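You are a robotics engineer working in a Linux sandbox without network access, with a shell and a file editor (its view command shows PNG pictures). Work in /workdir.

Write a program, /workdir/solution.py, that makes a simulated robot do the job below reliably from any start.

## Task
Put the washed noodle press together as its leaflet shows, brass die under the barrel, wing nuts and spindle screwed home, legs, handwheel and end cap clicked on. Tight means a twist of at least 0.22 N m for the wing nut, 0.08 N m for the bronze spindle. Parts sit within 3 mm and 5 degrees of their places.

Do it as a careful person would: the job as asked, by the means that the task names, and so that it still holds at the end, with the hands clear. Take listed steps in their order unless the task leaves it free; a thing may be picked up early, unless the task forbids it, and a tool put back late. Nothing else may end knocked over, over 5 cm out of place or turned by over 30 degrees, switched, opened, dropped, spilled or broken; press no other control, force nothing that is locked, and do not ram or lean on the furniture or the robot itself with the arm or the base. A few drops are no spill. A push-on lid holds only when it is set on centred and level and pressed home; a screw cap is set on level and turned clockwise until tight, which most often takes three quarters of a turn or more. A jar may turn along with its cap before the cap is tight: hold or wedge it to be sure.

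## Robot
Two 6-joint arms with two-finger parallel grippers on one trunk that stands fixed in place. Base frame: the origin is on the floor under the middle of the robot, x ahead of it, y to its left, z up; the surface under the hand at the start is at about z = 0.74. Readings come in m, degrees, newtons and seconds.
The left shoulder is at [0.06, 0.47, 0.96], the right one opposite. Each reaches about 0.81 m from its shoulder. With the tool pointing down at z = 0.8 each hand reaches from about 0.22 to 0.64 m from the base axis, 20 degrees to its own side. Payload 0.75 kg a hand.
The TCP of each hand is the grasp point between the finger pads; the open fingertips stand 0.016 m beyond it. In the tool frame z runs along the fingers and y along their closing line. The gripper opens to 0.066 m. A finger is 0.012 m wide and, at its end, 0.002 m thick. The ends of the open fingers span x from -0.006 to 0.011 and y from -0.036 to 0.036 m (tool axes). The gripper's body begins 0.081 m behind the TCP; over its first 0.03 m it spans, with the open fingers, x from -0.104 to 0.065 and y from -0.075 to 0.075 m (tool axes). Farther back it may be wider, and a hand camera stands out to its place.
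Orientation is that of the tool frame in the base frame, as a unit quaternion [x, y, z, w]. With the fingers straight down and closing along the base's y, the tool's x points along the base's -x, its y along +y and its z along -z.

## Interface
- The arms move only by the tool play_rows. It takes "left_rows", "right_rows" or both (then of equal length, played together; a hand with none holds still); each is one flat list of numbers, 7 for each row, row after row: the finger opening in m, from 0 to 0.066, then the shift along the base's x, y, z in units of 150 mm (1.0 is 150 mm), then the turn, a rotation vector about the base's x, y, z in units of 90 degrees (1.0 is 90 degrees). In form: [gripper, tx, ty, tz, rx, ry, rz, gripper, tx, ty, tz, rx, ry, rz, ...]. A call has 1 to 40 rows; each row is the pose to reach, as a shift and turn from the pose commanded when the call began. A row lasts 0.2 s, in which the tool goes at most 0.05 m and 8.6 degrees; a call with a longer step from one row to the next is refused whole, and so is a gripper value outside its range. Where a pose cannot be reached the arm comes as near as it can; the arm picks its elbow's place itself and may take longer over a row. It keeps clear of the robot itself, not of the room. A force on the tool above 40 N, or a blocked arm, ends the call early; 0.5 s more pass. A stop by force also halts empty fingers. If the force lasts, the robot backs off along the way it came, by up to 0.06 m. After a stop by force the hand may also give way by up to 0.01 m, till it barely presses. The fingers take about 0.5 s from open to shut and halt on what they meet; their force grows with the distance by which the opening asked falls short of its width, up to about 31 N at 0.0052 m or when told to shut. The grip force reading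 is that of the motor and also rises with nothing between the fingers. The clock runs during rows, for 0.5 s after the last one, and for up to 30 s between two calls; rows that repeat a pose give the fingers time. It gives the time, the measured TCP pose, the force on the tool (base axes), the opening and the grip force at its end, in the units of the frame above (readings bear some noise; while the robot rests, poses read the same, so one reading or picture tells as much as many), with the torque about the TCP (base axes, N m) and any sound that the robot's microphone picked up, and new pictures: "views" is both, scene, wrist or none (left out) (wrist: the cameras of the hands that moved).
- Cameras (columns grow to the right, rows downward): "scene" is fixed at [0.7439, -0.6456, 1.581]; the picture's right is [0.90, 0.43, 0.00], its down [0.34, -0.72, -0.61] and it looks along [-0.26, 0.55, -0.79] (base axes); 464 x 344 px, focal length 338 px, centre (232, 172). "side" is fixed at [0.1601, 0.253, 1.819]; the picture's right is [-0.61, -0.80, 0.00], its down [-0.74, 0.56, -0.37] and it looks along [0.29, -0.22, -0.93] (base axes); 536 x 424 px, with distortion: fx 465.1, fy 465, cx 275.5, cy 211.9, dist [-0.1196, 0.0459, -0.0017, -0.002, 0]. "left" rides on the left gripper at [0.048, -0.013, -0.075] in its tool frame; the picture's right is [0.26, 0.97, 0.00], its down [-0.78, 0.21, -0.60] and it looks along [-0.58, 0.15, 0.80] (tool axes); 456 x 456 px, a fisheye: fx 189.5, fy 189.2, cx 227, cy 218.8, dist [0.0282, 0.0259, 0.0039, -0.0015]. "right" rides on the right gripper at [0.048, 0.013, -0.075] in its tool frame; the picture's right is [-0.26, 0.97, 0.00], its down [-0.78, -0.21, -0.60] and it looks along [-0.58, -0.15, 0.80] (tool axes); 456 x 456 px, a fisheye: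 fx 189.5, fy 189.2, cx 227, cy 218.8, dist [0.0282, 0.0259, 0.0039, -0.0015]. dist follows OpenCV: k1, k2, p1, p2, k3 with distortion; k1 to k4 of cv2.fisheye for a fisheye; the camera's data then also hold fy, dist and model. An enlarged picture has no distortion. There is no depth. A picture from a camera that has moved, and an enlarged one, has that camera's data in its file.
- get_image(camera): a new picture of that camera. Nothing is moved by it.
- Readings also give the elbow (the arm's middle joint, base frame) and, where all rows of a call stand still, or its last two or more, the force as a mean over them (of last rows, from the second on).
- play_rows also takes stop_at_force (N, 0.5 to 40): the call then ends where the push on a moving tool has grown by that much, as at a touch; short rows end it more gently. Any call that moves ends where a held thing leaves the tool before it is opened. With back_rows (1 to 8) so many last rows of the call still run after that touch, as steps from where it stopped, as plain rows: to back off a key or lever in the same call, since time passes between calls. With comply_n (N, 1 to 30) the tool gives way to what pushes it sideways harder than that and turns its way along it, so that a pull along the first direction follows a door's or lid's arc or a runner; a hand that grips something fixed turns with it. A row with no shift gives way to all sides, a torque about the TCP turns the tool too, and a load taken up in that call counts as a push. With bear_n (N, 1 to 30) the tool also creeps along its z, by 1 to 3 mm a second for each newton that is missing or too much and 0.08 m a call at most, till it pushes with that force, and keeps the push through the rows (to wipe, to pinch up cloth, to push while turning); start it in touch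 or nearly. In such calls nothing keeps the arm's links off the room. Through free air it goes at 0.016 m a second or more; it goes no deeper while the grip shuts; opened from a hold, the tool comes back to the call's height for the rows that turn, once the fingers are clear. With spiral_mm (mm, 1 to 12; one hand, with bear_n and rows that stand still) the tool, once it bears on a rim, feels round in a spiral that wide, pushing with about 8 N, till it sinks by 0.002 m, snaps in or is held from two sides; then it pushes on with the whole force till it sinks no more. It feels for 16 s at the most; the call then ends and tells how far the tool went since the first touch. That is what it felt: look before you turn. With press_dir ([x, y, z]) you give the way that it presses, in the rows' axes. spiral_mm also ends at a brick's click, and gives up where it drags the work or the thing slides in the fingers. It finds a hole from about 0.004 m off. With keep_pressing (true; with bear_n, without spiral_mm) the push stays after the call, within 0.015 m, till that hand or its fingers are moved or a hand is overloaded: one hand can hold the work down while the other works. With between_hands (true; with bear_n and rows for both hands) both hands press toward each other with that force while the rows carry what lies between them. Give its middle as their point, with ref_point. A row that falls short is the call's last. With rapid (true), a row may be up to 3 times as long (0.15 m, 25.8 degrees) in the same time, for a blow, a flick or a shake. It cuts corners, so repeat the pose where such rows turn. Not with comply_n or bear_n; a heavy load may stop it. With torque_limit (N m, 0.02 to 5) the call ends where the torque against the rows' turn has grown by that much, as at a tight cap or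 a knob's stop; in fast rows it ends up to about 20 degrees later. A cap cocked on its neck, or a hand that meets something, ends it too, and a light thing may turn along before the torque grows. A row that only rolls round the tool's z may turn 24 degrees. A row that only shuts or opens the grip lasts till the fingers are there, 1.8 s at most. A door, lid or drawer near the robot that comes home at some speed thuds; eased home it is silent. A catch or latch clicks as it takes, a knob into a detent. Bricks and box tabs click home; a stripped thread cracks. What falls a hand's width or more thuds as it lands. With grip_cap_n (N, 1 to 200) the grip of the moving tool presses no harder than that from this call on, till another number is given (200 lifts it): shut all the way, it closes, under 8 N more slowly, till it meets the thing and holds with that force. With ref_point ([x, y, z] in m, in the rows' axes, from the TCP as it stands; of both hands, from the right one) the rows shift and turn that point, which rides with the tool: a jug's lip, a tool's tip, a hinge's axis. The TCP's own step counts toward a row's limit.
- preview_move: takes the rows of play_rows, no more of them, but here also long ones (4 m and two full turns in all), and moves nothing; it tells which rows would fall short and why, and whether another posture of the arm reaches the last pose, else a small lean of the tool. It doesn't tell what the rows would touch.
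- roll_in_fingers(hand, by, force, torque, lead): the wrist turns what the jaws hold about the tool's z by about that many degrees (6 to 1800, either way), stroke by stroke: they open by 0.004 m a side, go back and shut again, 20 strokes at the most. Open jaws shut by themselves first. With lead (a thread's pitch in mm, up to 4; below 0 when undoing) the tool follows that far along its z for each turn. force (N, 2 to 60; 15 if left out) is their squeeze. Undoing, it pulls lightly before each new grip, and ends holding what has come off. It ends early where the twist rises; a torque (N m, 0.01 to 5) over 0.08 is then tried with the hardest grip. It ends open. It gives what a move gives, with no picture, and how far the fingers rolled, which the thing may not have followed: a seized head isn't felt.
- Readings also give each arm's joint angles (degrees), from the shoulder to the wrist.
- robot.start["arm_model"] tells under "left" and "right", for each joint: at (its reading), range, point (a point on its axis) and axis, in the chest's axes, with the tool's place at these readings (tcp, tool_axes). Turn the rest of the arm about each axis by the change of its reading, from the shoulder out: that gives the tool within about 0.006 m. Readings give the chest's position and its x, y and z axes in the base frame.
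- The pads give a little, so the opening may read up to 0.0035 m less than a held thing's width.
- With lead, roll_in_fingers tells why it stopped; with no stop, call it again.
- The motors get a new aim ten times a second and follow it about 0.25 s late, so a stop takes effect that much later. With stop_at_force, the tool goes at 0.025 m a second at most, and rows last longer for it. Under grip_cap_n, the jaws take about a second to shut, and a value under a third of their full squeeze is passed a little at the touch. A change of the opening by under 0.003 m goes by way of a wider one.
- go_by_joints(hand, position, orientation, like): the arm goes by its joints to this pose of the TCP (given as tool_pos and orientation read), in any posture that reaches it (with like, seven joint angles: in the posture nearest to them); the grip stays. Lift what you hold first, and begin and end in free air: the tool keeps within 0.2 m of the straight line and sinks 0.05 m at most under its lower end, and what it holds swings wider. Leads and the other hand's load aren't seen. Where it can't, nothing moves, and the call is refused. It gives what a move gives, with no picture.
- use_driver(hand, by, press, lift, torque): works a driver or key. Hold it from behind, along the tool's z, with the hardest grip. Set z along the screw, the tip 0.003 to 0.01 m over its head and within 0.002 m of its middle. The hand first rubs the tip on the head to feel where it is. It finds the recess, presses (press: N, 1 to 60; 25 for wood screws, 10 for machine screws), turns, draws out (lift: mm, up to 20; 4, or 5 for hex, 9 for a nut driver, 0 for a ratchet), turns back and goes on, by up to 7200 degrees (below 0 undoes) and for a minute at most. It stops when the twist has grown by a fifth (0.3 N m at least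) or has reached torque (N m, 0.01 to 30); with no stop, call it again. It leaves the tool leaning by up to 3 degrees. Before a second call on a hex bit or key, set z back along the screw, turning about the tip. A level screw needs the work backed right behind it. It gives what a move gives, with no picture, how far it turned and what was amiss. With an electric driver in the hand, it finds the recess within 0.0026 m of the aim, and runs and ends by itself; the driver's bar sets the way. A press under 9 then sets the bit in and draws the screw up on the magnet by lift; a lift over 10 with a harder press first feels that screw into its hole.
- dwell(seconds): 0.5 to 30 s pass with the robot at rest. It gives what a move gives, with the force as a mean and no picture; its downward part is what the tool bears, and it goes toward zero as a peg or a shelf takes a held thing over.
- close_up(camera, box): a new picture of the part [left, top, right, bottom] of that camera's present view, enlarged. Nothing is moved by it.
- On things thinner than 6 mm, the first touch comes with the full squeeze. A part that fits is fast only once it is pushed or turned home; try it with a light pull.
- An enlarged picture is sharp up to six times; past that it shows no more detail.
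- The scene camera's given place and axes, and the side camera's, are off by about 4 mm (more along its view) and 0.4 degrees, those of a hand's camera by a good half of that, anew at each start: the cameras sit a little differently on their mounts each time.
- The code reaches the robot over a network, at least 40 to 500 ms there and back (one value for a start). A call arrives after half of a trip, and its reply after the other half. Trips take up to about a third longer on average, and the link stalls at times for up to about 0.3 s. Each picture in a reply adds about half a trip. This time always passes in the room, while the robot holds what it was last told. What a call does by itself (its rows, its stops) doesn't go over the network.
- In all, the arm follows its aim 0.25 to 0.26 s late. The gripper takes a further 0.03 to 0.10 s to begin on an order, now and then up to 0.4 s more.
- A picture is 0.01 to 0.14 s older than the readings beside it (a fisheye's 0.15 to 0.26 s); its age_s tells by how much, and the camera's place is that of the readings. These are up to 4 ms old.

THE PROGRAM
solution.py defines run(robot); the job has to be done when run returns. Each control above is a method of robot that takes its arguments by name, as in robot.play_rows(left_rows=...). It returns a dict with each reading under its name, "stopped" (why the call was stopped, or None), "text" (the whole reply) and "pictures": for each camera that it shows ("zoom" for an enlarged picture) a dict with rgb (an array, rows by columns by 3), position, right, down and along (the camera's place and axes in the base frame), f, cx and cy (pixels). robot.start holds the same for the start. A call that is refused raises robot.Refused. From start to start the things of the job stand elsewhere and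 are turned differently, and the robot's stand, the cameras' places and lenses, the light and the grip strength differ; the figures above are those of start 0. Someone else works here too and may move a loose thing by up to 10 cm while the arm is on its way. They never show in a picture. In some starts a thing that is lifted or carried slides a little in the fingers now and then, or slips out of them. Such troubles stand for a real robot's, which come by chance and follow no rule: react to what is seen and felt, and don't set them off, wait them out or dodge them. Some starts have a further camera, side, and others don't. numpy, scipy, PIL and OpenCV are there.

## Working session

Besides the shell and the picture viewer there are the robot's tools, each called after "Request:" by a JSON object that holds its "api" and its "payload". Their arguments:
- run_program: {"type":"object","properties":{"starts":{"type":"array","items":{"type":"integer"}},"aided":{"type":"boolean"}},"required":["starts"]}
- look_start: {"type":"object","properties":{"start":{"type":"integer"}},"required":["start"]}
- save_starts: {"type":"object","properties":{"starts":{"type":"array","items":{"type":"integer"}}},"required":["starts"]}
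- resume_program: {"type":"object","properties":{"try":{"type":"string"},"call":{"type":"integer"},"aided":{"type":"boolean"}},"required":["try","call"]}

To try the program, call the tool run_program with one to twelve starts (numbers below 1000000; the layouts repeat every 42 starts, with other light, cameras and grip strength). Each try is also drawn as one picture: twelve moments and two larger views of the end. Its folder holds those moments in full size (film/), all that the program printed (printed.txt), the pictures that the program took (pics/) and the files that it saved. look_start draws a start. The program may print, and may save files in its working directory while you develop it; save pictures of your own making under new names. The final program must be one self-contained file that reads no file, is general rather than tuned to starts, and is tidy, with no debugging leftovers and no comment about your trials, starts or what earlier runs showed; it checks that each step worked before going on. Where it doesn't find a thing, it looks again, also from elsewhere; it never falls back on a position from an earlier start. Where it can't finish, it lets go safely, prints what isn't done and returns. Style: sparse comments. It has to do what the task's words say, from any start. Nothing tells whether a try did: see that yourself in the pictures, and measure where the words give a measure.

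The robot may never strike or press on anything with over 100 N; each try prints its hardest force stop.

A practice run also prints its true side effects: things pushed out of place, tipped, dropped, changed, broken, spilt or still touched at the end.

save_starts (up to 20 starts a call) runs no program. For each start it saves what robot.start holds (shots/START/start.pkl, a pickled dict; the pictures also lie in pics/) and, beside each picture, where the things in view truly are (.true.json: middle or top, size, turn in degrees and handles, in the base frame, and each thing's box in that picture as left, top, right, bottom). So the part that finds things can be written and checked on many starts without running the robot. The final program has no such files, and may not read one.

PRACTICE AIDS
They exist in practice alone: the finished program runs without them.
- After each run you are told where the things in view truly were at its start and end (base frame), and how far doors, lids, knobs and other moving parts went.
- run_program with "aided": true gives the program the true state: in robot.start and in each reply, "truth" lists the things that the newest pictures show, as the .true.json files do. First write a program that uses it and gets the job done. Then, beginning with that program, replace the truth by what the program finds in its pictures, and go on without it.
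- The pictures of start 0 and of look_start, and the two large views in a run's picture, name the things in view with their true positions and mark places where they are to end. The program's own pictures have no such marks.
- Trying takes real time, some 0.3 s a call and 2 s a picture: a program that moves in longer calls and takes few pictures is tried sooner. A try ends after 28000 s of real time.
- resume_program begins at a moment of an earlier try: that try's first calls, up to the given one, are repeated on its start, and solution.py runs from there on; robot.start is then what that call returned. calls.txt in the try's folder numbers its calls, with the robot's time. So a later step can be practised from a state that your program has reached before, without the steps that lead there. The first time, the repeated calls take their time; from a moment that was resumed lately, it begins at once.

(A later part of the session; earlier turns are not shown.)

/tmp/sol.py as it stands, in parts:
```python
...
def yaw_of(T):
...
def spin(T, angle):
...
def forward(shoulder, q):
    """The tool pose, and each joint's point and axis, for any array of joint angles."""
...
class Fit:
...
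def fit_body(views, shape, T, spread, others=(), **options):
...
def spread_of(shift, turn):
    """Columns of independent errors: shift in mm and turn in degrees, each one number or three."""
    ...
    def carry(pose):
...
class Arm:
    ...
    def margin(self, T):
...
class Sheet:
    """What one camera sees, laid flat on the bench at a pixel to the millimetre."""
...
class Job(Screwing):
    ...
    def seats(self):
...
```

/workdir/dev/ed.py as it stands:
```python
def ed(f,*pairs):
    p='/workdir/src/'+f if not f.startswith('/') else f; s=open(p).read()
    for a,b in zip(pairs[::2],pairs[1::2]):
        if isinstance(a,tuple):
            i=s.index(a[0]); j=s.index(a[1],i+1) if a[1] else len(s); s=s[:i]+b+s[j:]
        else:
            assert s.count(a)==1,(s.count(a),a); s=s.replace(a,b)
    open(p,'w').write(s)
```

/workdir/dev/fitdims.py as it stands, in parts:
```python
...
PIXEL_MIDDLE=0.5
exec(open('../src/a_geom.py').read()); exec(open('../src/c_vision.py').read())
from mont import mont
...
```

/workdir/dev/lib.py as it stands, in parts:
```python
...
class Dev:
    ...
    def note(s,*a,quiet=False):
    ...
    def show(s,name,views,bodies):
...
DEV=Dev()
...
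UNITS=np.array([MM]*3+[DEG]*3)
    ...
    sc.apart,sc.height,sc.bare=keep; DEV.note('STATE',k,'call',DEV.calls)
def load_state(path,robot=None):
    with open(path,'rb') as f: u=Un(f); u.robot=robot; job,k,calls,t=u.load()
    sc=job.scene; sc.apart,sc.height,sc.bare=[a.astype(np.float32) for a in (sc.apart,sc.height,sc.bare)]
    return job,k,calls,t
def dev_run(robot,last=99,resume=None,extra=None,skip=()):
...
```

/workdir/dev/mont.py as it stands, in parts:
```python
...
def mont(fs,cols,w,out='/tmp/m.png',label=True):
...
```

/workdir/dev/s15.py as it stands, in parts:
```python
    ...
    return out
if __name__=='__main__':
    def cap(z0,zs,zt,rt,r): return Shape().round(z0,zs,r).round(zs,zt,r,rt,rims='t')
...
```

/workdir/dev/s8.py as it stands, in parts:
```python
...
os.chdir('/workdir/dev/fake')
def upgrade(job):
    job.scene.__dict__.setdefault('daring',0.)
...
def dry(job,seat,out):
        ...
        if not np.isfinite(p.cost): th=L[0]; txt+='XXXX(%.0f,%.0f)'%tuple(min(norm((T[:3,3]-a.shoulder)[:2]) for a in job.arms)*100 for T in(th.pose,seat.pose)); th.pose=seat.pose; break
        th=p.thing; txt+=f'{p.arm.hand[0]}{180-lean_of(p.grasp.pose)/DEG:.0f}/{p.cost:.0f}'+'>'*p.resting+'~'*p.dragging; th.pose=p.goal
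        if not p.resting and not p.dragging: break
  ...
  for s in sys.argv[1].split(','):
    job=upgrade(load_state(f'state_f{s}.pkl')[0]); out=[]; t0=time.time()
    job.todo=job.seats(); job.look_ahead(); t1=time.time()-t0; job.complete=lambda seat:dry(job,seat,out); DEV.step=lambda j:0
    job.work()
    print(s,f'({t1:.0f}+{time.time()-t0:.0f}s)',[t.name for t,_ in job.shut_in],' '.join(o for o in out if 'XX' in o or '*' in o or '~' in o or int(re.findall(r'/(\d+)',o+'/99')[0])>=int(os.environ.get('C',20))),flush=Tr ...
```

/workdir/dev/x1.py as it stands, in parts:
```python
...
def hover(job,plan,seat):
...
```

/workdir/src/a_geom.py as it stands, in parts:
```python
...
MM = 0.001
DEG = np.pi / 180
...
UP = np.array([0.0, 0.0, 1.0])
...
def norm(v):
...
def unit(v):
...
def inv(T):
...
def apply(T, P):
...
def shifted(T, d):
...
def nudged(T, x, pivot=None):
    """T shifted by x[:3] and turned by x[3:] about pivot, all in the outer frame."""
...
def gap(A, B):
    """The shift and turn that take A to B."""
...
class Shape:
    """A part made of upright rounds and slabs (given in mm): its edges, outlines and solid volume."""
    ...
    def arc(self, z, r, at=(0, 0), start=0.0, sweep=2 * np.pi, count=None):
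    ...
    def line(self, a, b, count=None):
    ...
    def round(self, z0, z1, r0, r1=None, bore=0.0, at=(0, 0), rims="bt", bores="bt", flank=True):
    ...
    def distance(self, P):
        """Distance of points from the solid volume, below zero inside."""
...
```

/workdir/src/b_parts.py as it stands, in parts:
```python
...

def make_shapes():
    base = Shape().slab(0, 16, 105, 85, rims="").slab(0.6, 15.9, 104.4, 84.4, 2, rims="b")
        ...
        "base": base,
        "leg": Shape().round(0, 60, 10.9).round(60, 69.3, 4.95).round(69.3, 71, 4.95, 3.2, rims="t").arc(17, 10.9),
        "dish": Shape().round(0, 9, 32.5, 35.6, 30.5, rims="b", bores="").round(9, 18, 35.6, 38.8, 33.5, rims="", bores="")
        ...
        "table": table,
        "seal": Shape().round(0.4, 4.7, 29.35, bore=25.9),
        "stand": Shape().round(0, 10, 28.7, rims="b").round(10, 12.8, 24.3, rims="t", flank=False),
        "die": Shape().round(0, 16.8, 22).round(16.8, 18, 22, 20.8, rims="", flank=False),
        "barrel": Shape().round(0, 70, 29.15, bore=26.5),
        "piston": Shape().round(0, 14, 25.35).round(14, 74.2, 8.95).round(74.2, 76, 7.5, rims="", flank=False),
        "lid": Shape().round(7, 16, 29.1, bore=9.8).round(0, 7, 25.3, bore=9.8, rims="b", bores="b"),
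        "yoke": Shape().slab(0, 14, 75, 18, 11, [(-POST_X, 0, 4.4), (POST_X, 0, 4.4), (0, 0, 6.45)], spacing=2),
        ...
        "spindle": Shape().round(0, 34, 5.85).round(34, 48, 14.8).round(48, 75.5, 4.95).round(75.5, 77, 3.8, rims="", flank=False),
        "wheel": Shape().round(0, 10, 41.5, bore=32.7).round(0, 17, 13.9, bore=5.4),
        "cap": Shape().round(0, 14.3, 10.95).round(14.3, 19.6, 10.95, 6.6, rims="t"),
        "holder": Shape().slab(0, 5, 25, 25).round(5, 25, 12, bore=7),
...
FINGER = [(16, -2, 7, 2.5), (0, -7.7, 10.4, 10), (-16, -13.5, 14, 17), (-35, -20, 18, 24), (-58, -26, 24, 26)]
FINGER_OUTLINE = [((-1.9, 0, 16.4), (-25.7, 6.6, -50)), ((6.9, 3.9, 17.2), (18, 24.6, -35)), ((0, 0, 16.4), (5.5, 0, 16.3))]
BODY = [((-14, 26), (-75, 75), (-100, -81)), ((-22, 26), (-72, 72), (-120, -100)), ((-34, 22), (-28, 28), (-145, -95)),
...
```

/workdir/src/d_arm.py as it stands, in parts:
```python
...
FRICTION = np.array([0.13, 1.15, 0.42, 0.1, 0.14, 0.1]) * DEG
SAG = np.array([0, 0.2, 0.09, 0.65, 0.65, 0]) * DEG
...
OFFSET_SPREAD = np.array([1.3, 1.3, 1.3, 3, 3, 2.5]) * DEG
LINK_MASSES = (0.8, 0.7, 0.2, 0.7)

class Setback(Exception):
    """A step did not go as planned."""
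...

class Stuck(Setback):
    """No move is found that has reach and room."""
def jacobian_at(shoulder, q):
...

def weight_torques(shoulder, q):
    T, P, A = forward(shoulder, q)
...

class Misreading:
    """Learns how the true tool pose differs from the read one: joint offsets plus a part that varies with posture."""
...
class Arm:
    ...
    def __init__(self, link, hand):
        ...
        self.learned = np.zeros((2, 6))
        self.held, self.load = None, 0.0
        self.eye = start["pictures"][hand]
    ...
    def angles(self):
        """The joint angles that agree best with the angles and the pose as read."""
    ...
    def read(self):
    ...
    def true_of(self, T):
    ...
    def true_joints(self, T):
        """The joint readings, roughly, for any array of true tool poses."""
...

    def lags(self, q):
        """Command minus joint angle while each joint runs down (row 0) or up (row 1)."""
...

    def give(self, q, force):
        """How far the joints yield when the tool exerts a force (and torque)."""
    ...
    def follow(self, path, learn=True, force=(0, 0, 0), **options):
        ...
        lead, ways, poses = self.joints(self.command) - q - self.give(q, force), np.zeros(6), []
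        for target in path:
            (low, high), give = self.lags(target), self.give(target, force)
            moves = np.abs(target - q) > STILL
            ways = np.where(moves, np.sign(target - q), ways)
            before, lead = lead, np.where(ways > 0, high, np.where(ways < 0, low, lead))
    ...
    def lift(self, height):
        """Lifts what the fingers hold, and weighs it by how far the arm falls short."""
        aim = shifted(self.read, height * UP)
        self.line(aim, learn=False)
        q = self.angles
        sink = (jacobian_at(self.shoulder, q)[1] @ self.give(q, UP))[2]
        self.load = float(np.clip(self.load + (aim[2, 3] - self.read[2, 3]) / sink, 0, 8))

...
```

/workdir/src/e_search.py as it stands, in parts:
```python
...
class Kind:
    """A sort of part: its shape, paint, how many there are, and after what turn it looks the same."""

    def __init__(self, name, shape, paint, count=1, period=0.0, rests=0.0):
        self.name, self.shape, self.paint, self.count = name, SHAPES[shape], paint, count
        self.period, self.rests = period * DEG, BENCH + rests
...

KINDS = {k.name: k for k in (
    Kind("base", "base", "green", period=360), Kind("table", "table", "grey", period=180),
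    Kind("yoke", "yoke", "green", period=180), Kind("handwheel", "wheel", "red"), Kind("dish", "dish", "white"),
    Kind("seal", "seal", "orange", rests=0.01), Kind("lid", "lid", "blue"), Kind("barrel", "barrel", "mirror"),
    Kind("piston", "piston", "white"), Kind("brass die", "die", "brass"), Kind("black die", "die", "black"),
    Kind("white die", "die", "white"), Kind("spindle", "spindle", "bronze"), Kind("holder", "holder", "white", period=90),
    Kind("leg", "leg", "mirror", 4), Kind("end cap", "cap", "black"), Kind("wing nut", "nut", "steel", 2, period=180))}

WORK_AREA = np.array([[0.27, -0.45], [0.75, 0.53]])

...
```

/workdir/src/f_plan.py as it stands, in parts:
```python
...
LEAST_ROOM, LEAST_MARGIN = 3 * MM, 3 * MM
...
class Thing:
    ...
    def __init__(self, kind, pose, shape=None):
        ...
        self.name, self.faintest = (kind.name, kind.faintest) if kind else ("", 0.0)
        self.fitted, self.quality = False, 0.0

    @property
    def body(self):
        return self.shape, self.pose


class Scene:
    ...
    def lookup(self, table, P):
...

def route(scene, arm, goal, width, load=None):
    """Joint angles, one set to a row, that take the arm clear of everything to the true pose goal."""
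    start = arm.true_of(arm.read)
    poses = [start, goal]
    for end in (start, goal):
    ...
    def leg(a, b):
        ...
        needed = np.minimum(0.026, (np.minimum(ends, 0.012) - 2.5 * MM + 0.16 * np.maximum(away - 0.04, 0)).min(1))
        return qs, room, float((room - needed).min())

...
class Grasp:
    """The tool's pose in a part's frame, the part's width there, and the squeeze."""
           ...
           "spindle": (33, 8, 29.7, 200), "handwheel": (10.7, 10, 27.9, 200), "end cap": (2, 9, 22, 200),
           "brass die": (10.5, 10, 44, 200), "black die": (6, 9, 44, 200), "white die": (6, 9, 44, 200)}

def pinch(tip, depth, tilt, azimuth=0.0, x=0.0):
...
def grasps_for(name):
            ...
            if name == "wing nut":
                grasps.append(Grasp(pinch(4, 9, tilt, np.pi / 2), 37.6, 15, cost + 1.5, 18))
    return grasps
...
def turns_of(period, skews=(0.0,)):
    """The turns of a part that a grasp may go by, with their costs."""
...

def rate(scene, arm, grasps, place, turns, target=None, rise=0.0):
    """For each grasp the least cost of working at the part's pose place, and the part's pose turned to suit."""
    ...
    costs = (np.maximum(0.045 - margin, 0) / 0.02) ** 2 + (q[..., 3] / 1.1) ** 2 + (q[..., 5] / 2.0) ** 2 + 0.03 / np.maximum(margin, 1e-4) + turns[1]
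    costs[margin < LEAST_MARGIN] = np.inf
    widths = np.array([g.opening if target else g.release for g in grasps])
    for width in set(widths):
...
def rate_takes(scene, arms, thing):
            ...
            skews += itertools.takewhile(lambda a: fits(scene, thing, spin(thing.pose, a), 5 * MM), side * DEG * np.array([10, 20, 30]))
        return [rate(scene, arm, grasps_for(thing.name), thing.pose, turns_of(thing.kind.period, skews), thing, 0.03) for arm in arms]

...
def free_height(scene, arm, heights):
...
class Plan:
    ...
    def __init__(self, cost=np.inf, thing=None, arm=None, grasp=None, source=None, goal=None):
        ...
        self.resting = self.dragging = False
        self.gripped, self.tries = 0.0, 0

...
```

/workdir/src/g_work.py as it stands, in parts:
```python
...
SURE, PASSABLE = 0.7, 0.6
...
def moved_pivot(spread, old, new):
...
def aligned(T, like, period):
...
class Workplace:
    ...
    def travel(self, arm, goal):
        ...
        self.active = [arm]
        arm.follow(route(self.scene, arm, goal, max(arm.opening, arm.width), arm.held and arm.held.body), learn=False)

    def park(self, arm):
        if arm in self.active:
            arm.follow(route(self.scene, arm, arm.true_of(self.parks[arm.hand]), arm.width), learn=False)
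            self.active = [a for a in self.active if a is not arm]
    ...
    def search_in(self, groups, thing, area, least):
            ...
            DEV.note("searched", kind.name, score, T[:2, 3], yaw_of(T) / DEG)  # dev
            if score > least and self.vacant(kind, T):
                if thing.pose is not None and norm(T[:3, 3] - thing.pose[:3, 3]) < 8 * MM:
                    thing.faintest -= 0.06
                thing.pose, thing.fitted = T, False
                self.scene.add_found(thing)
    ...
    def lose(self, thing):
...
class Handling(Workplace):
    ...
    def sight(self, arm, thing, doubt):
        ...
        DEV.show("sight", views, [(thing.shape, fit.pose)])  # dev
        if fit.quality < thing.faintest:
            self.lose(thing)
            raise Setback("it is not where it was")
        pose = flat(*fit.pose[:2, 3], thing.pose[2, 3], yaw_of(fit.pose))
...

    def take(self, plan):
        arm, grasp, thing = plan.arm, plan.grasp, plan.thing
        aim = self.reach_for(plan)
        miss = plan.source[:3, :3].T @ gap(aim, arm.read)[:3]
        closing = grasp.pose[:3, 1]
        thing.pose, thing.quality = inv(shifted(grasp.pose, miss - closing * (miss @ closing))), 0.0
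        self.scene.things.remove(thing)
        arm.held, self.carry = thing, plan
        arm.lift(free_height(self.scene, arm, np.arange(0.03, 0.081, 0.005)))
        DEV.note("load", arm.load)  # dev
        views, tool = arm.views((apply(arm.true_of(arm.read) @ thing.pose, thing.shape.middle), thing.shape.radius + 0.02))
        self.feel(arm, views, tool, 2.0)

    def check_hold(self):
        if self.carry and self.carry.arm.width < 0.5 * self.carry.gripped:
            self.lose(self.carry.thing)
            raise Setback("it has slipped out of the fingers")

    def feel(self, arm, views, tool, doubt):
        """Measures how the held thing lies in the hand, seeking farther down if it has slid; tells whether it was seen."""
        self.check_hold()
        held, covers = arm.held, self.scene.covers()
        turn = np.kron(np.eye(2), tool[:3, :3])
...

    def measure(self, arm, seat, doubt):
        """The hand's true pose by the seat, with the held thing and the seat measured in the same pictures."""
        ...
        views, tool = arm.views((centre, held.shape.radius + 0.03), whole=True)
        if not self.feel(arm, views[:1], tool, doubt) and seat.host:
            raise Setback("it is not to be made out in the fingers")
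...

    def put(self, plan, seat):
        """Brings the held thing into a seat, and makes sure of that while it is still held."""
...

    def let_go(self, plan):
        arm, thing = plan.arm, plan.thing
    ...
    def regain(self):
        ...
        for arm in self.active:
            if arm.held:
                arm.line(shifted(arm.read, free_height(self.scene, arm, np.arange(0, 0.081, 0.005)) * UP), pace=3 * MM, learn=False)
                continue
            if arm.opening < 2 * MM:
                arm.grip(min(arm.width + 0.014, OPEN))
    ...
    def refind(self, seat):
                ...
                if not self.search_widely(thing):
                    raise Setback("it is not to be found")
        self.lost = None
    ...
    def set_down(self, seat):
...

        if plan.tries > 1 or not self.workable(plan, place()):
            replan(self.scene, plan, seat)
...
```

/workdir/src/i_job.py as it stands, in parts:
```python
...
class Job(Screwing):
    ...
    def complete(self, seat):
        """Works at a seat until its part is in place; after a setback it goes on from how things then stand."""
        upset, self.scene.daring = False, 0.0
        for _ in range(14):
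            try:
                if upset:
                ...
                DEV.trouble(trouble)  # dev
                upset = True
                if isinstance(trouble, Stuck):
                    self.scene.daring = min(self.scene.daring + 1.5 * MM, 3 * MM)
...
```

```bash
cd /workdir; rm -rf bak/src_c; cp -r src bak/src_c; PYTHONPATH=dev python3 - <<'E'
from ed import ed
ed('a_geom.py',
 '''"leg": Shape().round(0, 60, 10.9).round(60, 69.3, 4.95).round(69.3, 71, 4.95, 3.2, rims="t").arc(17, 10.9),''' ,'XX') if 0 else None
import re
def where(s):
    import glob
    return [f.split('/')[-1] for f in glob.glob('/workdir/src/*.py') if s in open(f).read()]
f=where('def make_shapes')[0]; print(f)
ed(f,
 'Shape().round(0, 60, 10.9).round(60, 69.3, 4.95).round(69.3, 71, 4.95, 3.2, rims="t").arc(17, 10.9)',
 'Shape().round(0.3, 60.1, 10.97).round(60.1, 69.5, 4.95).round(69.5, 71.5, 4.95, 2.95, rims="t").arc(16.9, 10.97)',
 'round(0.4, 4.7, 29.35, bore=25.9)','round(0.55, 4.45, 29.4, bore=26.05)',
 'Shape().round(0, 16.8, 22).round(16.8, 18, 22, 20.8, rims="", flank=False)','Shape().round(1, 16.95, 22).round(0, 18, 19, rims="", flank=False)',
 'round(0, 70, 29.15, bore=26.5)','round(0.8, 69.2, 29.15, bore=26.4)',
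 'Shape().round(0, 14, 25.35).round(14, 74.2, 8.95)','Shape().round(1.2, 14.8, 25.45).round(14.8, 74.2, 8.95)',
 'Shape().round(7, 16, 29.1, bore=9.8).round(0, 7, 25.3, bore=9.8, rims="b", bores="b")','Shape().round(7, 16.1, 29.05, bore=9.6).round(0.8, 7, 25, bore=9.6, rims="b", bores="b")',
 'round(0, 10, 41.5, bore=32.7).round(0, 17, 13.9, bore=5.4)','round(0, 10.2, 41.45, bore=32.7).round(0, 17.2, 13.7, bore=5.3)',
 'Shape().round(0, 14.3, 10.95).round(14.3, 19.6, 10.95, 6.6, rims="t")','Shape().round(0.8, 15.8, 10.92).round(15.8, 19.7, 10.92, 6.85, rims="t")')
ed('d_arm.py',
 'LINK_MASSES = (0.8, 0.7, 0.2, 0.7)','LINK_WEIGHTS = (7.84, 6.86, 1.96, 6.86)\nMOST_LIFT = 12.5',
 ('def weight_torques','class Misreading'),'''def weight_torques(shoulder, q, carried=0.0):
    """What each joint bears of the arm's weight and a carried one, for any array of joint angles."""
    T, P, A = forward(shoulder, q)
    centres = [(P[1] + P[2]) / 2, (P[2] + P[3]) / 2, P[4], P[5] + 0.08 * T[..., :3, 2], T[..., :3, 3]]
    loads = list(zip((*LINK_WEIGHTS, carried), centres, (2, 3, 4, 6, 6)))
    return np.array([sum(w * (np.cross(UP, c - P[j]) * A[j]).sum(-1) for w, c, k in loads if k > j) for j in range(6)])


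''',
 ('    def lags(self, q):','    def give('),'''    def overload(self, q, thing):
        """By how many N m a thing is too heavy for the shoulder to raise it. It can still be held and lowered."""
        return weight_torques(self.shoulder, q, thing.kind.weight if thing else 0.0)[1] - MOST_LIFT

    def lags(self, q):
        """Command minus joint angle while each joint runs down (row 0) or up (row 1)."""
        load = weight_torques(self.shoulder, q, self.load)
        friction = FRICTION + np.eye(6)[1] * 0.12 * DEG * (load[1] - 7)
        return np.array([-friction, friction]) - load * SAG + self.learned

''',
 '''        for target in path:
            (low, high)''','''        for target in path:
            if target[1] < q[1] and not np.any(force) and self.overload(target, self.held) > 0.2:
                target = np.where(np.arange(6) == 1, q, target)
            (low, high)''',
 '''        aim = shifted(self.read, height * UP)
        self.line(aim, learn=False)
        q = self.angles
        sink = (jacobian_at(self.shoulder, q)[1] @ self.give(q, UP))[2]
        self.load = float(np.clip(self.load + (aim[2, 3] - self.read[2, 3]) / sink, 0, 8))''',
 '''        aim, self.load = shifted(self.read, height * UP), self.held.kind.weight
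        self.line(aim, learn=False)
        q = self.angles
        sink = (jacobian_at(self.shoulder, q)[1] @ self.give(q, UP))[2]
        self.load = max(0.0, self.load + float(np.clip(0.45 * (aim[2, 3] - self.read[2, 3]) / sink, -2, 2)))''',
 'Lifts what the fingers hold, and weighs it by how far the arm falls short.','Lifts what the fingers hold, and corrects its weight by how far the arm falls short.')
ed('e_search.py',
 '''its shape, paint, how many there are, and after what turn it looks the same."""

    def __init__(self, name, shape, paint, count=1, period=0.0, rests=0.0):
        self.name, self.shape, self.paint, self.count = name, SHAPES[shape], paint, count''',
 '''its shape, paint, how many there are, after what turn it looks the same, and its weight."""

    def __init__(self, name, shape, paint, count=1, period=0.0, rests=0.0, weight=0.3):
        self.name, self.shape, self.paint, self.count, self.weight = name, SHAPES[shape], paint, count, weight''',
 ('KINDS = {','WORK_AREA ='),'''KINDS = {k.name: k for k in (
    Kind("base", "base", "green", period=360), Kind("table", "table", "grey", period=180, weight=7.4),
    Kind("yoke", "yoke", "green", period=180, weight=2.1), Kind("handwheel", "wheel", "red"), Kind("dish", "dish", "white"),
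    Kind("seal", "seal", "orange", rests=0.01), Kind("lid", "lid", "blue"), Kind("barrel", "barrel", "mirror", weight=2.4),
    Kind("piston", "piston", "white"), Kind("brass die", "die", "brass", weight=2), Kind("black die", "die", "black"),
    Kind("white die", "die", "white"), Kind("spindle", "spindle", "bronze", weight=1.2), Kind("holder", "holder", "white", period=90),
    Kind("leg", "leg", "mirror", 4, weight=1.7), Kind("end cap", "cap", "black"), Kind("wing nut", "nut", "steel", 2, period=180))}

''')
ed('f_plan.py',
 'self.fitted, self.quality = False, 0.0','self.fitted, self.quality, self.refuted = False, 0.0, []',
 'def route(scene, arm, goal, width, load=None):','def route(scene, arm, goal):',
 '''    start = arm.true_of(arm.read)
    poses = [start, goal]''','''    start, width, load = arm.true_of(arm.read), max(arm.opening, arm.width), arm.held and arm.held.body
    poses = [start, goal]''',
 '''        return qs, room, float((room - needed).min())''','''        too_heavy = nodes[b, 1] < nodes[a, 1] - 0.2 * DEG and arm.overload(qs, arm.held).max() > 0.1
        return qs, room, float((room - needed).min()) - too_heavy''',
 '"black die": (6, 9, 44, 200), "white die": (6, 9, 44, 200)','"black die": (8.5, 10, 44, 200), "white die": (8.5, 10, 44, 200)',
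 '''                grasps.append(Grasp(pinch(4, 9, tilt, np.pi / 2), 37.6, 15, cost + 1.5, 18))''',
 '''                grasps += [Grasp(pinch(tip, depth, tilt, a * DEG), width, force, cost + 1) for a in (-22, 22)]
                grasps.append(Grasp(pinch(4, 9, tilt, np.pi / 2), 37.6, 15, cost + 10, 18))''',
 'def rate(scene, arm, grasps, place, turns, target=None, rise=0.0):','def rate(scene, arm, grasps, place, turns, target=None, rise=0.0, lifted=None):',
 '''    costs[margin < LEAST_MARGIN] = np.inf
''','''    overload = arm.overload(q, lifted)
    costs += (np.maximum(overload + 0.8, 0) / 0.25) ** 2
    costs[(margin < LEAST_MARGIN) | (overload > 0)] = np.inf
''',
 'turns_of(thing.kind.period, skews), thing, 0.03) for arm','turns_of(thing.kind.period, skews), thing, 0.03, thing) for arm')
ed('g_work.py',
 'route(self.scene, arm, goal, max(arm.opening, arm.width), arm.held and arm.held.body)','route(self.scene, arm, goal)',
 'route(self.scene, arm, arm.true_of(self.parks[arm.hand]), arm.width)','route(self.scene, arm, arm.true_of(self.parks[arm.hand]))')
E
grep -n "load" src/*.py | grep -v "^src/d_arm" | cut -c1-170
```

```text
b_parts.py
src/f_plan.py:92:    def room(self, arm, poses, width, load=None, target=None, close=True):
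src/f_plan.py:93:        """The least room round the hand, forearm and load (shape, pose in the hand) at each tool pose."""
src/f_plan.py:96:            return np.concatenate([self.room(arm, part, width, load, target, close) for part in np.array_split(poses, len(poses) // 50)])
src/f_plan.py:98:        if load:
src/f_plan.py:99:            P = np.vstack([P, apply(load[1], load[0].hull)])
src/f_plan.py:108:    start, width, load = arm.true_of(arm.read), max(arm.opening, arm.width), arm.held and arm.held.body
src/f_plan.py:122:    ends = scene.room(arm, poses[:2], width, load, close=False)
src/f_plan.py:135:        room = scene.room(arm, tools, width, load, close=False)
src/f_plan.py:137:        too_heavy = nodes[b, 1] < nodes[a, 1] - 0.2 * DEG and arm.overload(qs, arm.held).max() > 0.1
src/f_plan.py:252:    overload = arm.overload(q, lifted)
src/f_plan.py:253:    costs += (np.maximum(overload + 0.8, 0) / 0.25) ** 2
src/f_plan.py:254:    costs[(margin < LEAST_MARGIN) | (overload > 0)] = np.inf
src/f_plan.py:288:    """The first of these rises of the hand at which it and its load are clear of everything, or the last within reach."""
src/g_work.py:240:            self.carry, arm.held, arm.load = None, None, 0.0
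src/g_work.py:323:        DEV.note("load", arm.load)  # dev
src/g_work.py:486:        self.carry, arm.held, arm.load, thing.pose = None, None, 0.0, plan.goal
src/g_work.py:496:        """Gets the working hand clear after a setback, and finds out whether it still has its load."""
```

```bash
cd /workdir; PYTHONPATH=dev python3 - <<'E'
from ed import ed
ed('d_arm.py','MOST_LIFT = 12.5','MOST_LIFT = 12.35',
 'self.held, self.load = None, 0.0','self.held, self.load, self.strength = None, 0.0, MOST_LIFT',
 '0.0)[1] - MOST_LIFT','0.0)[1] - self.strength',
 'self.overload(target, self.held) > 0.2:','self.overload(target, self.held) > OVERTAXED:',
 'MOST_LIFT = 12.35','MOST_LIFT, OVERTAXED = 12.35, 0.3',
 '''class Stuck(Setback):''','''class Missing(Setback):
    """A part is not found anywhere."""


class Stuck(Setback):''')
ed('f_plan.py','arm.overload(qs, arm.held).max() > 0.1','arm.overload(qs, arm.held).max() > OVERTAXED',
 'np.maximum(overload + 0.8, 0) / 0.25','np.maximum(overload + 0.7, 0) / 0.2',
 'self.gripped, self.tries = 0.0, 0','self.gripped, self.taken, self.tries = 0.0, None, 0')
ed('g_work.py',
 ('            if score > least and self.vacant(kind, T):\n                if thing.pose','                thing.pose, thing.fitted = T, False'),
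 '''            refuted = sum(norm(T[:3, 3] - place) < 8 * MM for place in thing.refuted)
            clutter = thing.pose is not None and self.scene.lookup(self.scene.apart, T[:3, 3]) == 0
            if score > (SURE if clutter else least) and refuted < 2 + (score > SURE) and self.vacant(kind, T):
                thing.faintest = kind.faintest - 0.06 * (refuted > 0)
''',
 '''        if fit.quality < thing.faintest:
            self.lose(thing)''','''        if fit.quality < thing.faintest:
            thing.refuted.append(thing.pose[:3, 3])
            self.lose(thing)''',
 ('    def take(self, plan):','    def check_hold'),'''    def take(self, plan):
        arm, grasp, thing = plan.arm, plan.grasp, plan.thing
        aim = self.reach_for(plan)
        miss, closing, stood = plan.source[:3, :3].T @ gap(aim, arm.read)[:3], grasp.pose[:3, 1], thing.pose
        plan.taken = inv(shifted(grasp.pose, miss - closing * (miss @ closing)))
        thing.pose, thing.quality, thing.refuted = plan.taken, 0.0, []
        self.scene.things.remove(thing)
        arm.held, self.carry = thing, plan
        with contextlib.suppress(Stopped):
            arm.lift(free_height(self.scene, arm, np.arange(0.03, 0.081, 0.005)))
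        DEV.note("load", arm.load, arm.overload(arm.angles, thing), (arm.read - aim)[2, 3] / MM)  # dev
        self.check_hold()
        if arm.read[2, 3] < aim[2, 3] + 0.012 and arm.overload(arm.angles, thing) > -1:
            arm.strength -= 0.5
            arm.line(aim, learn=False)
            plan.goal = stood
            self.let_go(plan)
            raise Setback("it is too heavy to be lifted so far out")
        views, tool = arm.views((apply(arm.true_of(arm.read) @ thing.pose, thing.shape.middle), thing.shape.radius + 0.02))
        self.feel(arm, views, tool, 2.0, True)

''',
 ('    def feel(self','    def measure('),'''    def feel(self, arm, views, tool, doubt, free):
        """Measures how the held thing lies in the hand; tells whether it was seen. Hanging free, it may have slid down."""
        self.check_hold()
        held, covers = arm.held, self.scene.covers()
        turn = np.kron(np.eye(2), tool[:3, :3])

        def fit_from(T, doubt):
            spread = turn @ spread_of([doubt, 0.4 * doubt, doubt], [0.5 * doubt, 1.5 * doubt, 0.5 * doubt])
            spread = moved_pivot(spread, tool[:3, 3], apply(T, held.shape.middle))
            if held.kind.period:
                spread = np.c_[spread, np.r_[0, 0, 0, T[:3, 2]] * doubt * (0.7 if held.kind.large else 3) * DEG]
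            return fit_body(views, held.shape, T, spread, covers, most=50)

        def pinched(T):
            pads = (apply(inv(T) @ tool, PAD + [0, side * arm.width / 2, 0]) for side in (-1, 1))
            return all(held.shape.distance(P).min() < 3 * MM for P in pads)

        T = tool @ held.pose
        fit = fit_from(T, doubt)
        blurred = fit.quality < max(0.52, held.quality - 0.12)
        if blurred and free:
            first = tool @ self.carry.taken
            starts = [nudged(first, np.r_[-slide * first[:3, 2], pitch * DEG * tool[:3, 1]], tool[:3, 3])
                      for slide in np.arange(0, 0.036, 7 * MM) for pitch in (0, -9, 9)]
            others = [fit_from(start, 2.5) for start in starts if pinched(start)]
            others = [f for f in others if pinched(f.pose) and f.count > 0.6 * fit.count and f.quality > fit.quality + 0.07]
            DEV.note("sought", fit.quality, len(others))  # dev
            fit = max(others, key=lambda f: f.quality * np.sqrt(f.count), default=fit)
        pose = inv(tool) @ (fit.pose if held.kind.period else aligned(fit.pose, T, 0))
        DEV.note("feel", fit.quality, fit.count, gap(held.pose, pose) / UNITS)  # dev
        DEV.show("feel", views, [(held.shape, fit.pose)])  # dev
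        if fit.quality < held.faintest - 0.04 or not free and (blurred or fit.count < 25):
            return False
        held.pose, held.quality = pose, fit.quality
        return True

''',
 'def measure(self, arm, seat, doubt):','def measure(self, arm, seat, doubt, free):',
 'if not self.feel(arm, views[:1], tool, doubt) and seat.host:','if not self.feel(arm, views[:1], tool, doubt, free) and free and seat.host:',
 ('    def put(self','    def let_go'),'''    def hover(self, plan, seat):
        """Lines the held thing up just above a seat; gives the read pose that will seat it."""
        arm, held, goal = plan.arm, plan.thing, plan.goal
        start = shifted(goal, (seat.rise + 5 * MM) * UP) @ inv(held.pose)
        heavy = arm.overload(arm.true_joints(start), held) > 0
        if heavy:
            start = shifted(start, 8 * MM * (UP + unit(arm.shoulder - start[:3, 3])))
        arrived = heavy and norm(gap(arm.true_of(arm.read) @ held.pose, goal)[:2]) < 0.015
        if not arrived:
            self.travel(arm, start)
        for k in range(5):
            tool = self.measure(arm, seat, 0.7 if k else 1.5, not arrived)
            if not self.workable(plan, seat):
                raise Setback("it has slid in the fingers")
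            aim, miss = goal @ inv(held.pose), gap(tool @ held.pose, goal)
            DEV.note("hover", miss / UNITS, arm.overload(arm.angles, held))  # dev
            highest = -miss[2] if heavy else np.inf
            if k == 4 or k and norm(miss[:2]) < 2 * MM and norm(miss[3:]) < 2 * DEG:
                break
            arm.line(self.steer(arm, tool, shifted(aim, min(seat.rise, highest) * UP)))
        seated = self.steer(arm, tool, aim)
        for k in range(3):
            arm.line(shifted(seated, UP * min(seat.clear + (4 - k) * MM, highest)))
            DEV.note("above", gap(seated, arm.read) / UNITS)  # dev
            if norm(gap(seated, arm.read)[:2]) < 0.6 * MM:
                break
        return seated

    def put(self, plan, seat):
        """Brings the held thing into a seat, and makes sure of that while it is still held."""
        arm, since = plan.arm, len(self.link.sounds)
        left = self.lower(arm, self.hover(plan, seat), seat.entries)
        if seat.force and left < 0.012:
            self.press(arm, since, seat.force)
        DEV.note("inside", left / MM, self.clicked(since))  # dev
        if seat.click and not self.clicked(since):
            raise Setback("it did not click")
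        if seat.host and not seat.click:
            tool = self.measure(arm, seat, 1.0, False)
            miss = gap(plan.goal, tool @ arm.held.pose)
            DEV.note("seen at", miss / UNITS)  # dev
            if miss[2] > np.clip(min(seat.entries, default=0) - 2 * MM, 2.8 * MM, 7.5 * MM) or norm(miss[:2]) > 3.5 * MM:
                raise Setback("it did not go in")

''',
 '''            if arm.held:
                arm.line(shifted(arm.read, free_height(self.scene, arm, np.arange(0, 0.081, 0.005)) * UP), pace=3 * MM, learn=False)
                continue''','''            if arm.held:
                if not arm.overtaxed:
                    arm.line(shifted(arm.read, free_height(self.scene, arm, np.arange(0, 0.081, 0.005)) * UP), pace=3 * MM, learn=False)
                continue''',
 'if plan.tries > 1 or not self.workable(plan, place()):','if plan.tries > 1 and not plan.arm.overtaxed or not self.workable(plan, place()):',
 'raise Setback("it is not to be found")','raise Missing("it is not to be found")')
ed('d_arm.py','''    def lags(self, q):''','''    @property
    def overtaxed(self):
        return self.overload(self.angles, self.held) > OVERTAXED

    def lags(self, q):''')
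ed('b_parts.py' if 'FINGER_OUTLINE =' in open('/workdir/src/b_parts.py').read() else 'a_geom.py','FINGER_OUTLINE =','PAD = np.array([(x, 0, z) for x in (-3, 2.5, 8) for z in (-4, 3, 9, 15)]) * MM\nFINGER_OUTLINE =')
ed('i_job.py','''        upset, self.scene.daring = False, 0.0
        for _ in range(14):
            try:''','''        upset, patience, self.scene.daring = False, 16, 0.0
        while patience > 0:
            patience -= 1
            try:''',
'''                upset = True
''','''                upset, patience = True, patience - 4 * isinstance(trouble, Missing)
''')
E
cat > dev/up.py <<'E'
def upgrade(job):
    job.scene.__dict__.setdefault('daring',0.)
    for k,v in dict(carry=None,lost=None,todo=[],shut_in=[]).items(): job.__dict__.setdefault(k,v)
    for t in job.scene.things:
        t.__dict__.setdefault('faintest',t.kind.faintest if t.kind else 0); t.__dict__.setdefault('quality',0.); t.__dict__.setdefault('refuted',[])
    for a in job.arms: a.__dict__.setdefault('load',0.); a.__dict__.setdefault('strength',MOST_LIFT)
    return job
E
python3 - <<'E'
s=open('/workdir/dev/s8.py').read(); i=s.index('def upgrade'); j=s.index('def dry'); s=s[:i]+s[j:]
s=s.replace("upgrade(load_state(f'state_f{s}.pkl')[0])","load_state(f'state_f{s}.pkl')[0]")
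s=s.replace("+'>'*p.resting+'~'*p.dragging;","+'>'*p.resting+'~'*p.dragging+('[%.1f,%.1f]'%tuple(p.arm.overload(p.arm.true_joints(T@p.grasp.pose),th) for T in(p.source,p.goal)) if th.name=='table' else '');")
s=s.replace("if 'XX' in o or","if 'XX' in o or 'table' in o or")
open('/workdir/dev/s8.py','w').write(s)
l=open('/workdir/dev/lib.py').read()
l=l.replace("def load_state(",open('/workdir/dev/up.py').read()+"def load_state(").replace("    return job,k,calls,t","    return upgrade(job),k,calls,t")
open('/workdir/dev/lib.py','w').write(l)
E
rm dev/up.py; cd dev; (OMP_NUM_THREADS=1 timeout 570 python3 s8.py 0,1,2,3,4,5,6,7,8,9 > /tmp/a.txt 2>&1 &  OMP_NUM_THREADS=1 timeout 570 python3 s8.py 10,11,12,13,14,15,16,17,18,19 > /tmp/b.txt 2>&1; wait); cat /tmp/a.txt /tmp/b.txt
```

```text
0 (6+31s) [] table:l45/15[-0.6,1.6] yoke:r50/20
1 (6+36s) [] table:l50/13[-0.9,0.7]
2 (6+67s) [] table:l0/29>[-0.4,-2.4]l50/10[-1.6,1.6] yoke:r55/22 wing :r55/29@116
3 (6+47s) [] table:l45/16[-1.0,1.9] yoke:r50/20
4 (7+27s) [] table:l10/54~[0.2,-0.6]l0/30>[-0.4,-1.8]l50/10[-1.1,1.2]
5 (5+113s) [] table:l10/51~[0.1,-0.8]l0/29>[-0.6,-1.8]l50/11[-2.2,1.3] yoke:r35/43>l30/7 wing :r0/25>l45/9@86 wing :r40/25@147
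6 (6+38s) [] table:l50/25[-0.0,1.5]
7 (6+28s) [] table:l10/45~[0.3,-0.5]l40/27[-1.3,1.4]
8 (6+42s) [] table:l40/29[-1.3,0.9] seal:l40/20 yoke:XXXX(71,63) wing :r30/29>l35/11@93
9 (6+45s) [] table:XXXX(62,63)
10 (7+46s) [] table:XXXX(69,68) yoke:r45/25
The press will bar the way to the ring of the black die, so that die goes in first.
The press will bar the way to the ring of the white die, so that die goes in first.
11 (6+27s) [] table:l45/16[-1.5,1.4]
12 (6+35s) [] table:l50/16[-0.5,1.6]
13 (6+53s) [] wing *:r40/20 table:l0/49~[-0.4,-1.4]l0/40>[-0.6,-2.2]l60/23[-1.2,2.3] yoke:r35/20
14 (5+64s) [] table:XXXX(61,72) seal:r55/33 brass:l55/21 yoke:XXXX(64,72) wing :r10/29>l50/10@75 wing :r50/25@96
15 (6+39s) [] table:l5/11[-0.3,0.6] yoke:r55/28 end c:r55/27
16 (6+59s) [] table:l5/8[-0.7,0.7] yoke:r40/32>l20/7 wing :r0/22>l15/6@150
17 (6+35s) [] white*:r40/8 table:l45/18[-1.2,1.8]
18 (7+32s) [] table:XXXX(62,61)
19 (7+56s) [] table:l5/15[-0.2,0.7] yoke:r35/29>l25/7 end c:r10/24>l20/8
```

```bash
cd /workdir/dev; cat > top.py <<'E'
from lib import *
def top(job,extra=(),pts=(),label=''):
    sc=job.scene; im=np.zeros(Sheet.SIZE+(3,),np.uint8); im[:]=(200,160,120); im[sc.bare==0]=(90,90,90); im[sc.apart==0]=(30,30,30)
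    def poly(shape,T,col,fill=-1):
        a=np.arange(24)*np.pi/12
        for at,z0,z1,half,boxy,_ in sorted(shape.solids,key=lambda s:s[2]):
            ring=np.c_[np.cos(a),np.sin(a)]; ring=at+(np.sign(ring+1e-6) if boxy else ring)*half
            P=apply(T,np.vstack([np.c_[ring,0*a+z] for z in(z0,z1)])); u=((P[:,:2]-Sheet.CORNER)/MM)[:,::-1].astype(np.int32); h=cv2.convexHull(u)
            if fill<0: cv2.fillConvexPoly(im,h,col)
            cv2.polylines(im,[h],True,(0,0,0) if fill<0 else col,1)
    for t in sc.things: poly(t.shape,t.pose,{'base':(80,140,60),'yoke':(60,200,60),'table':(200,200,200)}.get(t.name,(60,160,240)))
    for s,T in extra: poly(s,T,(0,0,255),1)
    for p in pts: cv2.circle(im,tuple(((p[:2]-Sheet.CORNER)/MM)[::-1].astype(int).tolist()),2,(255,0,255),-1)
    for a in job.arms: cv2.circle(im,tuple(((a.shoulder[:2]-Sheet.CORNER)/MM)[::-1].astype(int).tolist()),550,(255,255,255),1)
    im=np.ascontiguousarray(im[:660][::-1,::-1][:,60:-120]); cv2.putText(im,label,(5,25),0,1,(0,255,255),2); return im
if __name__=='__main__':
    mont([top(load_state(f'/workdir/dev/fake/state_f{s}.pkl')[0],label=s) for s in sys.argv[1].split(',')],2,740)
E
python3 top.py 8,9,10,14,18,13
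```

```text
(no output)
```

View /tmp/m.png

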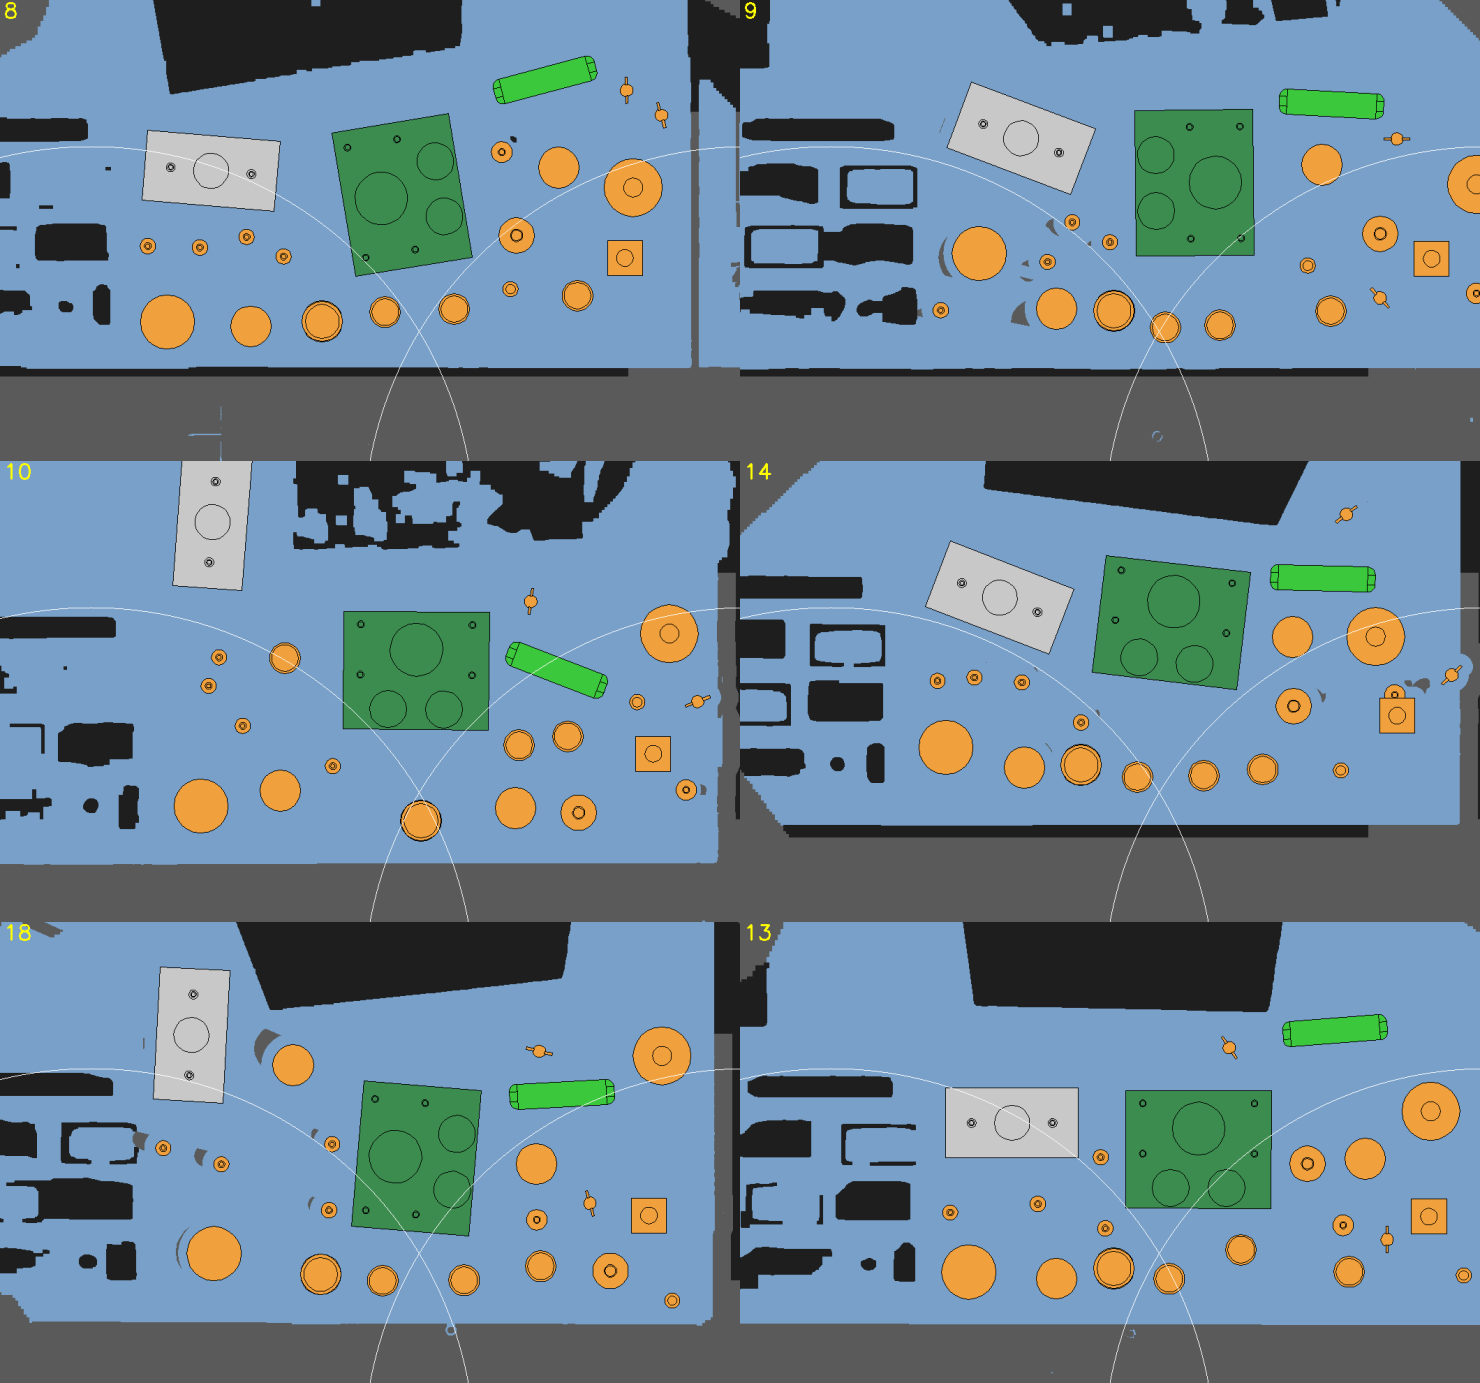

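```bash
cd /workdir/dev; cat > s17.py <<'E'
from lib import *
for s in range(20):
    job=load_state(f'fake/state_f{s}.pkl')[0]; seat=[x for x in job.seats() if x.name=='yoke'][0]; row=[]
    for x,t in((0,45),(-24,50),(-34,55),(-34,65),(-34,80),(-50,55),(-66,55)):
        row.append(max(a.margin(shifted(spin(seat.pose,k*np.pi),h*UP)@pinch(2,8,t*DEG,0,x))/MM for a in job.arms for k in(0,1) for h in [seat.rise]))
    print(s,np.array(row).round(0),seat.pose[:2,3].round(3),round(yaw_of(seat.pose)/DEG))
E
python3 s17.py; ls ../shots | tr '\n' ' '; python3 -c "
import json,glob
d=json.load(open(glob.glob('/workdir/shots/14/pics/*scene*.true.json')[0]))
print(json.dumps(d)[:1500])"
```

```text
0 [ 1. 27. 43. 60. 54. 52. 60.] [0.53 0.01] 6
1 [29. 47. 59. 72. 68. 64. 69.] [0.52 0.04] 8
2 [-3.  7. 21. 37. 53. 29. 38.] [0.56 0.03] -94
3 [ 8. 32. 46. 62. 60. 54. 62.] [0.54 0.01] -88
4 [51. 70. 68. 77. 49. 73. 80.] [ 0.49 -0.01] -92
5 [ 54.  45.  41.  42. -18.  42.  43.] [0.54 0.07] -14
6 [42. 59. 55. 53. 21. 56. 56.] [ 0.53 -0.01] 11
7 [37. 61. 70. 69. 56. 71. 72.] [0.52 0.02] -2
8 [32. 51. 63. 76. 59. 68. 74.] [0.54 0.05] 9
9 [55. 64. 61. 61. 29. 62. 63.] [ 0.56 -0.08] -179
10 [-2. 20. 33. 48. 61. 41. 48.] [0.55 0.  ] -90
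11 [32. 58. 68. 67. 65. 69. 70.] [ 0.51 -0.  ] 86
12 [17. 42. 58. 71. 51. 67. 75.] [0.52 0.  ] -96
13 [43. 63. 76. 80. 55. 81. 82.] [ 0.52 -0.06] -90
14 [-3. -3. -0. 15. 30.  8. 15.] [ 0.62 -0.02] -97
15 [82. 83. 84. 87. 66. 86. 88.] [0.5  0.11] -94
16 [80. 84. 85. 88. 71. 87. 89.] [0.53 0.14] -90
17 [14. 38. 52. 68. 60. 60. 67.] [ 0.52 -0.01] -90
18 [67. 67. 66. 67. 50. 67. 69.] [0.48 0.03] -5
19 [81. 87. 89. 92. 67. 91. 93.] [0.51 0.12] 19
0 1 10 11 12 13 14 15 16 17 18 19 2 3 4 5 6 7 8 9 {"time_s": 0.0, "things": [{"name": "green press base", "centre": [0.584, -0.016, 0.756], "size": [0.21, 0.17, 0.032], "yaw": -97.0, "tilt": 0, "foot_top_z": [0.74, 0.772], "box": [176, 121, 262, 194]}, {"name": "white catch dish", "centre": [0.406, 0.306, 0.754], "size": [0.084, 0.082, 0.029], "yaw": 40.0, "tilt": 0, "foot_top_z": [0.74, 0.769], "box": [235, 259, 274, 297]}, {"name": "press table", "centre": [0.619, 0.23, 0.807], "size": [0.19, 0.1, 0.134], "yaw": -111.0, "tilt": 0, "foot_top_z": [0.74, 0.874], "box": [134, 179, 216, 268]}, {"name": "brass die", "centre": [0.361, 0.032, 0.749], "size": [0.044, 0.044, 0.018], "yaw": -97.0, "tilt": 0, "foot_top_z": [0.74, 0.758], "box": [287, 179, 305, 196]}, {"name": "black die", "centre": [0.365, -0.062, 0.749], "size": [0.044, 0.044, 0.018], "yaw": -54.0, "tilt": 0, "foot_top_z": [0.74, 0.758], "box": [292, 152, 309, 168]}, {"name": "white die", "centre": [0.373, -0.147, 0.749], "size": [0.044, 0.044, 0.018], "yaw": 159.0, "tilt": 0, "foot_top_z": [0.74, 0.758], "box": [295, 131, 311, 145]}, {"name": "orange seal", "centre": [0.38, 0.114, 0.752], "size": [0.059, 0.059, 0.005], "yaw": -90.0, "tilt": 0, "foot_top_z": [0.75, 0.755], "box": [271, 200, 295, 219]}, {"name": "steel barrel", "centre": [0.377, 0.194, 0.775], "size": [0.059,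 0.059, 0.07], "yaw": -79.0, "tilt": 0, "foot_top_z": [0.74, 0.81], "box": [265, 215, 294, 252]}, {"name": "cream piston", "centre": [0.464, -0.191, 0.778], "size": [0.051, 0.051, 0.076], "yaw": -
```

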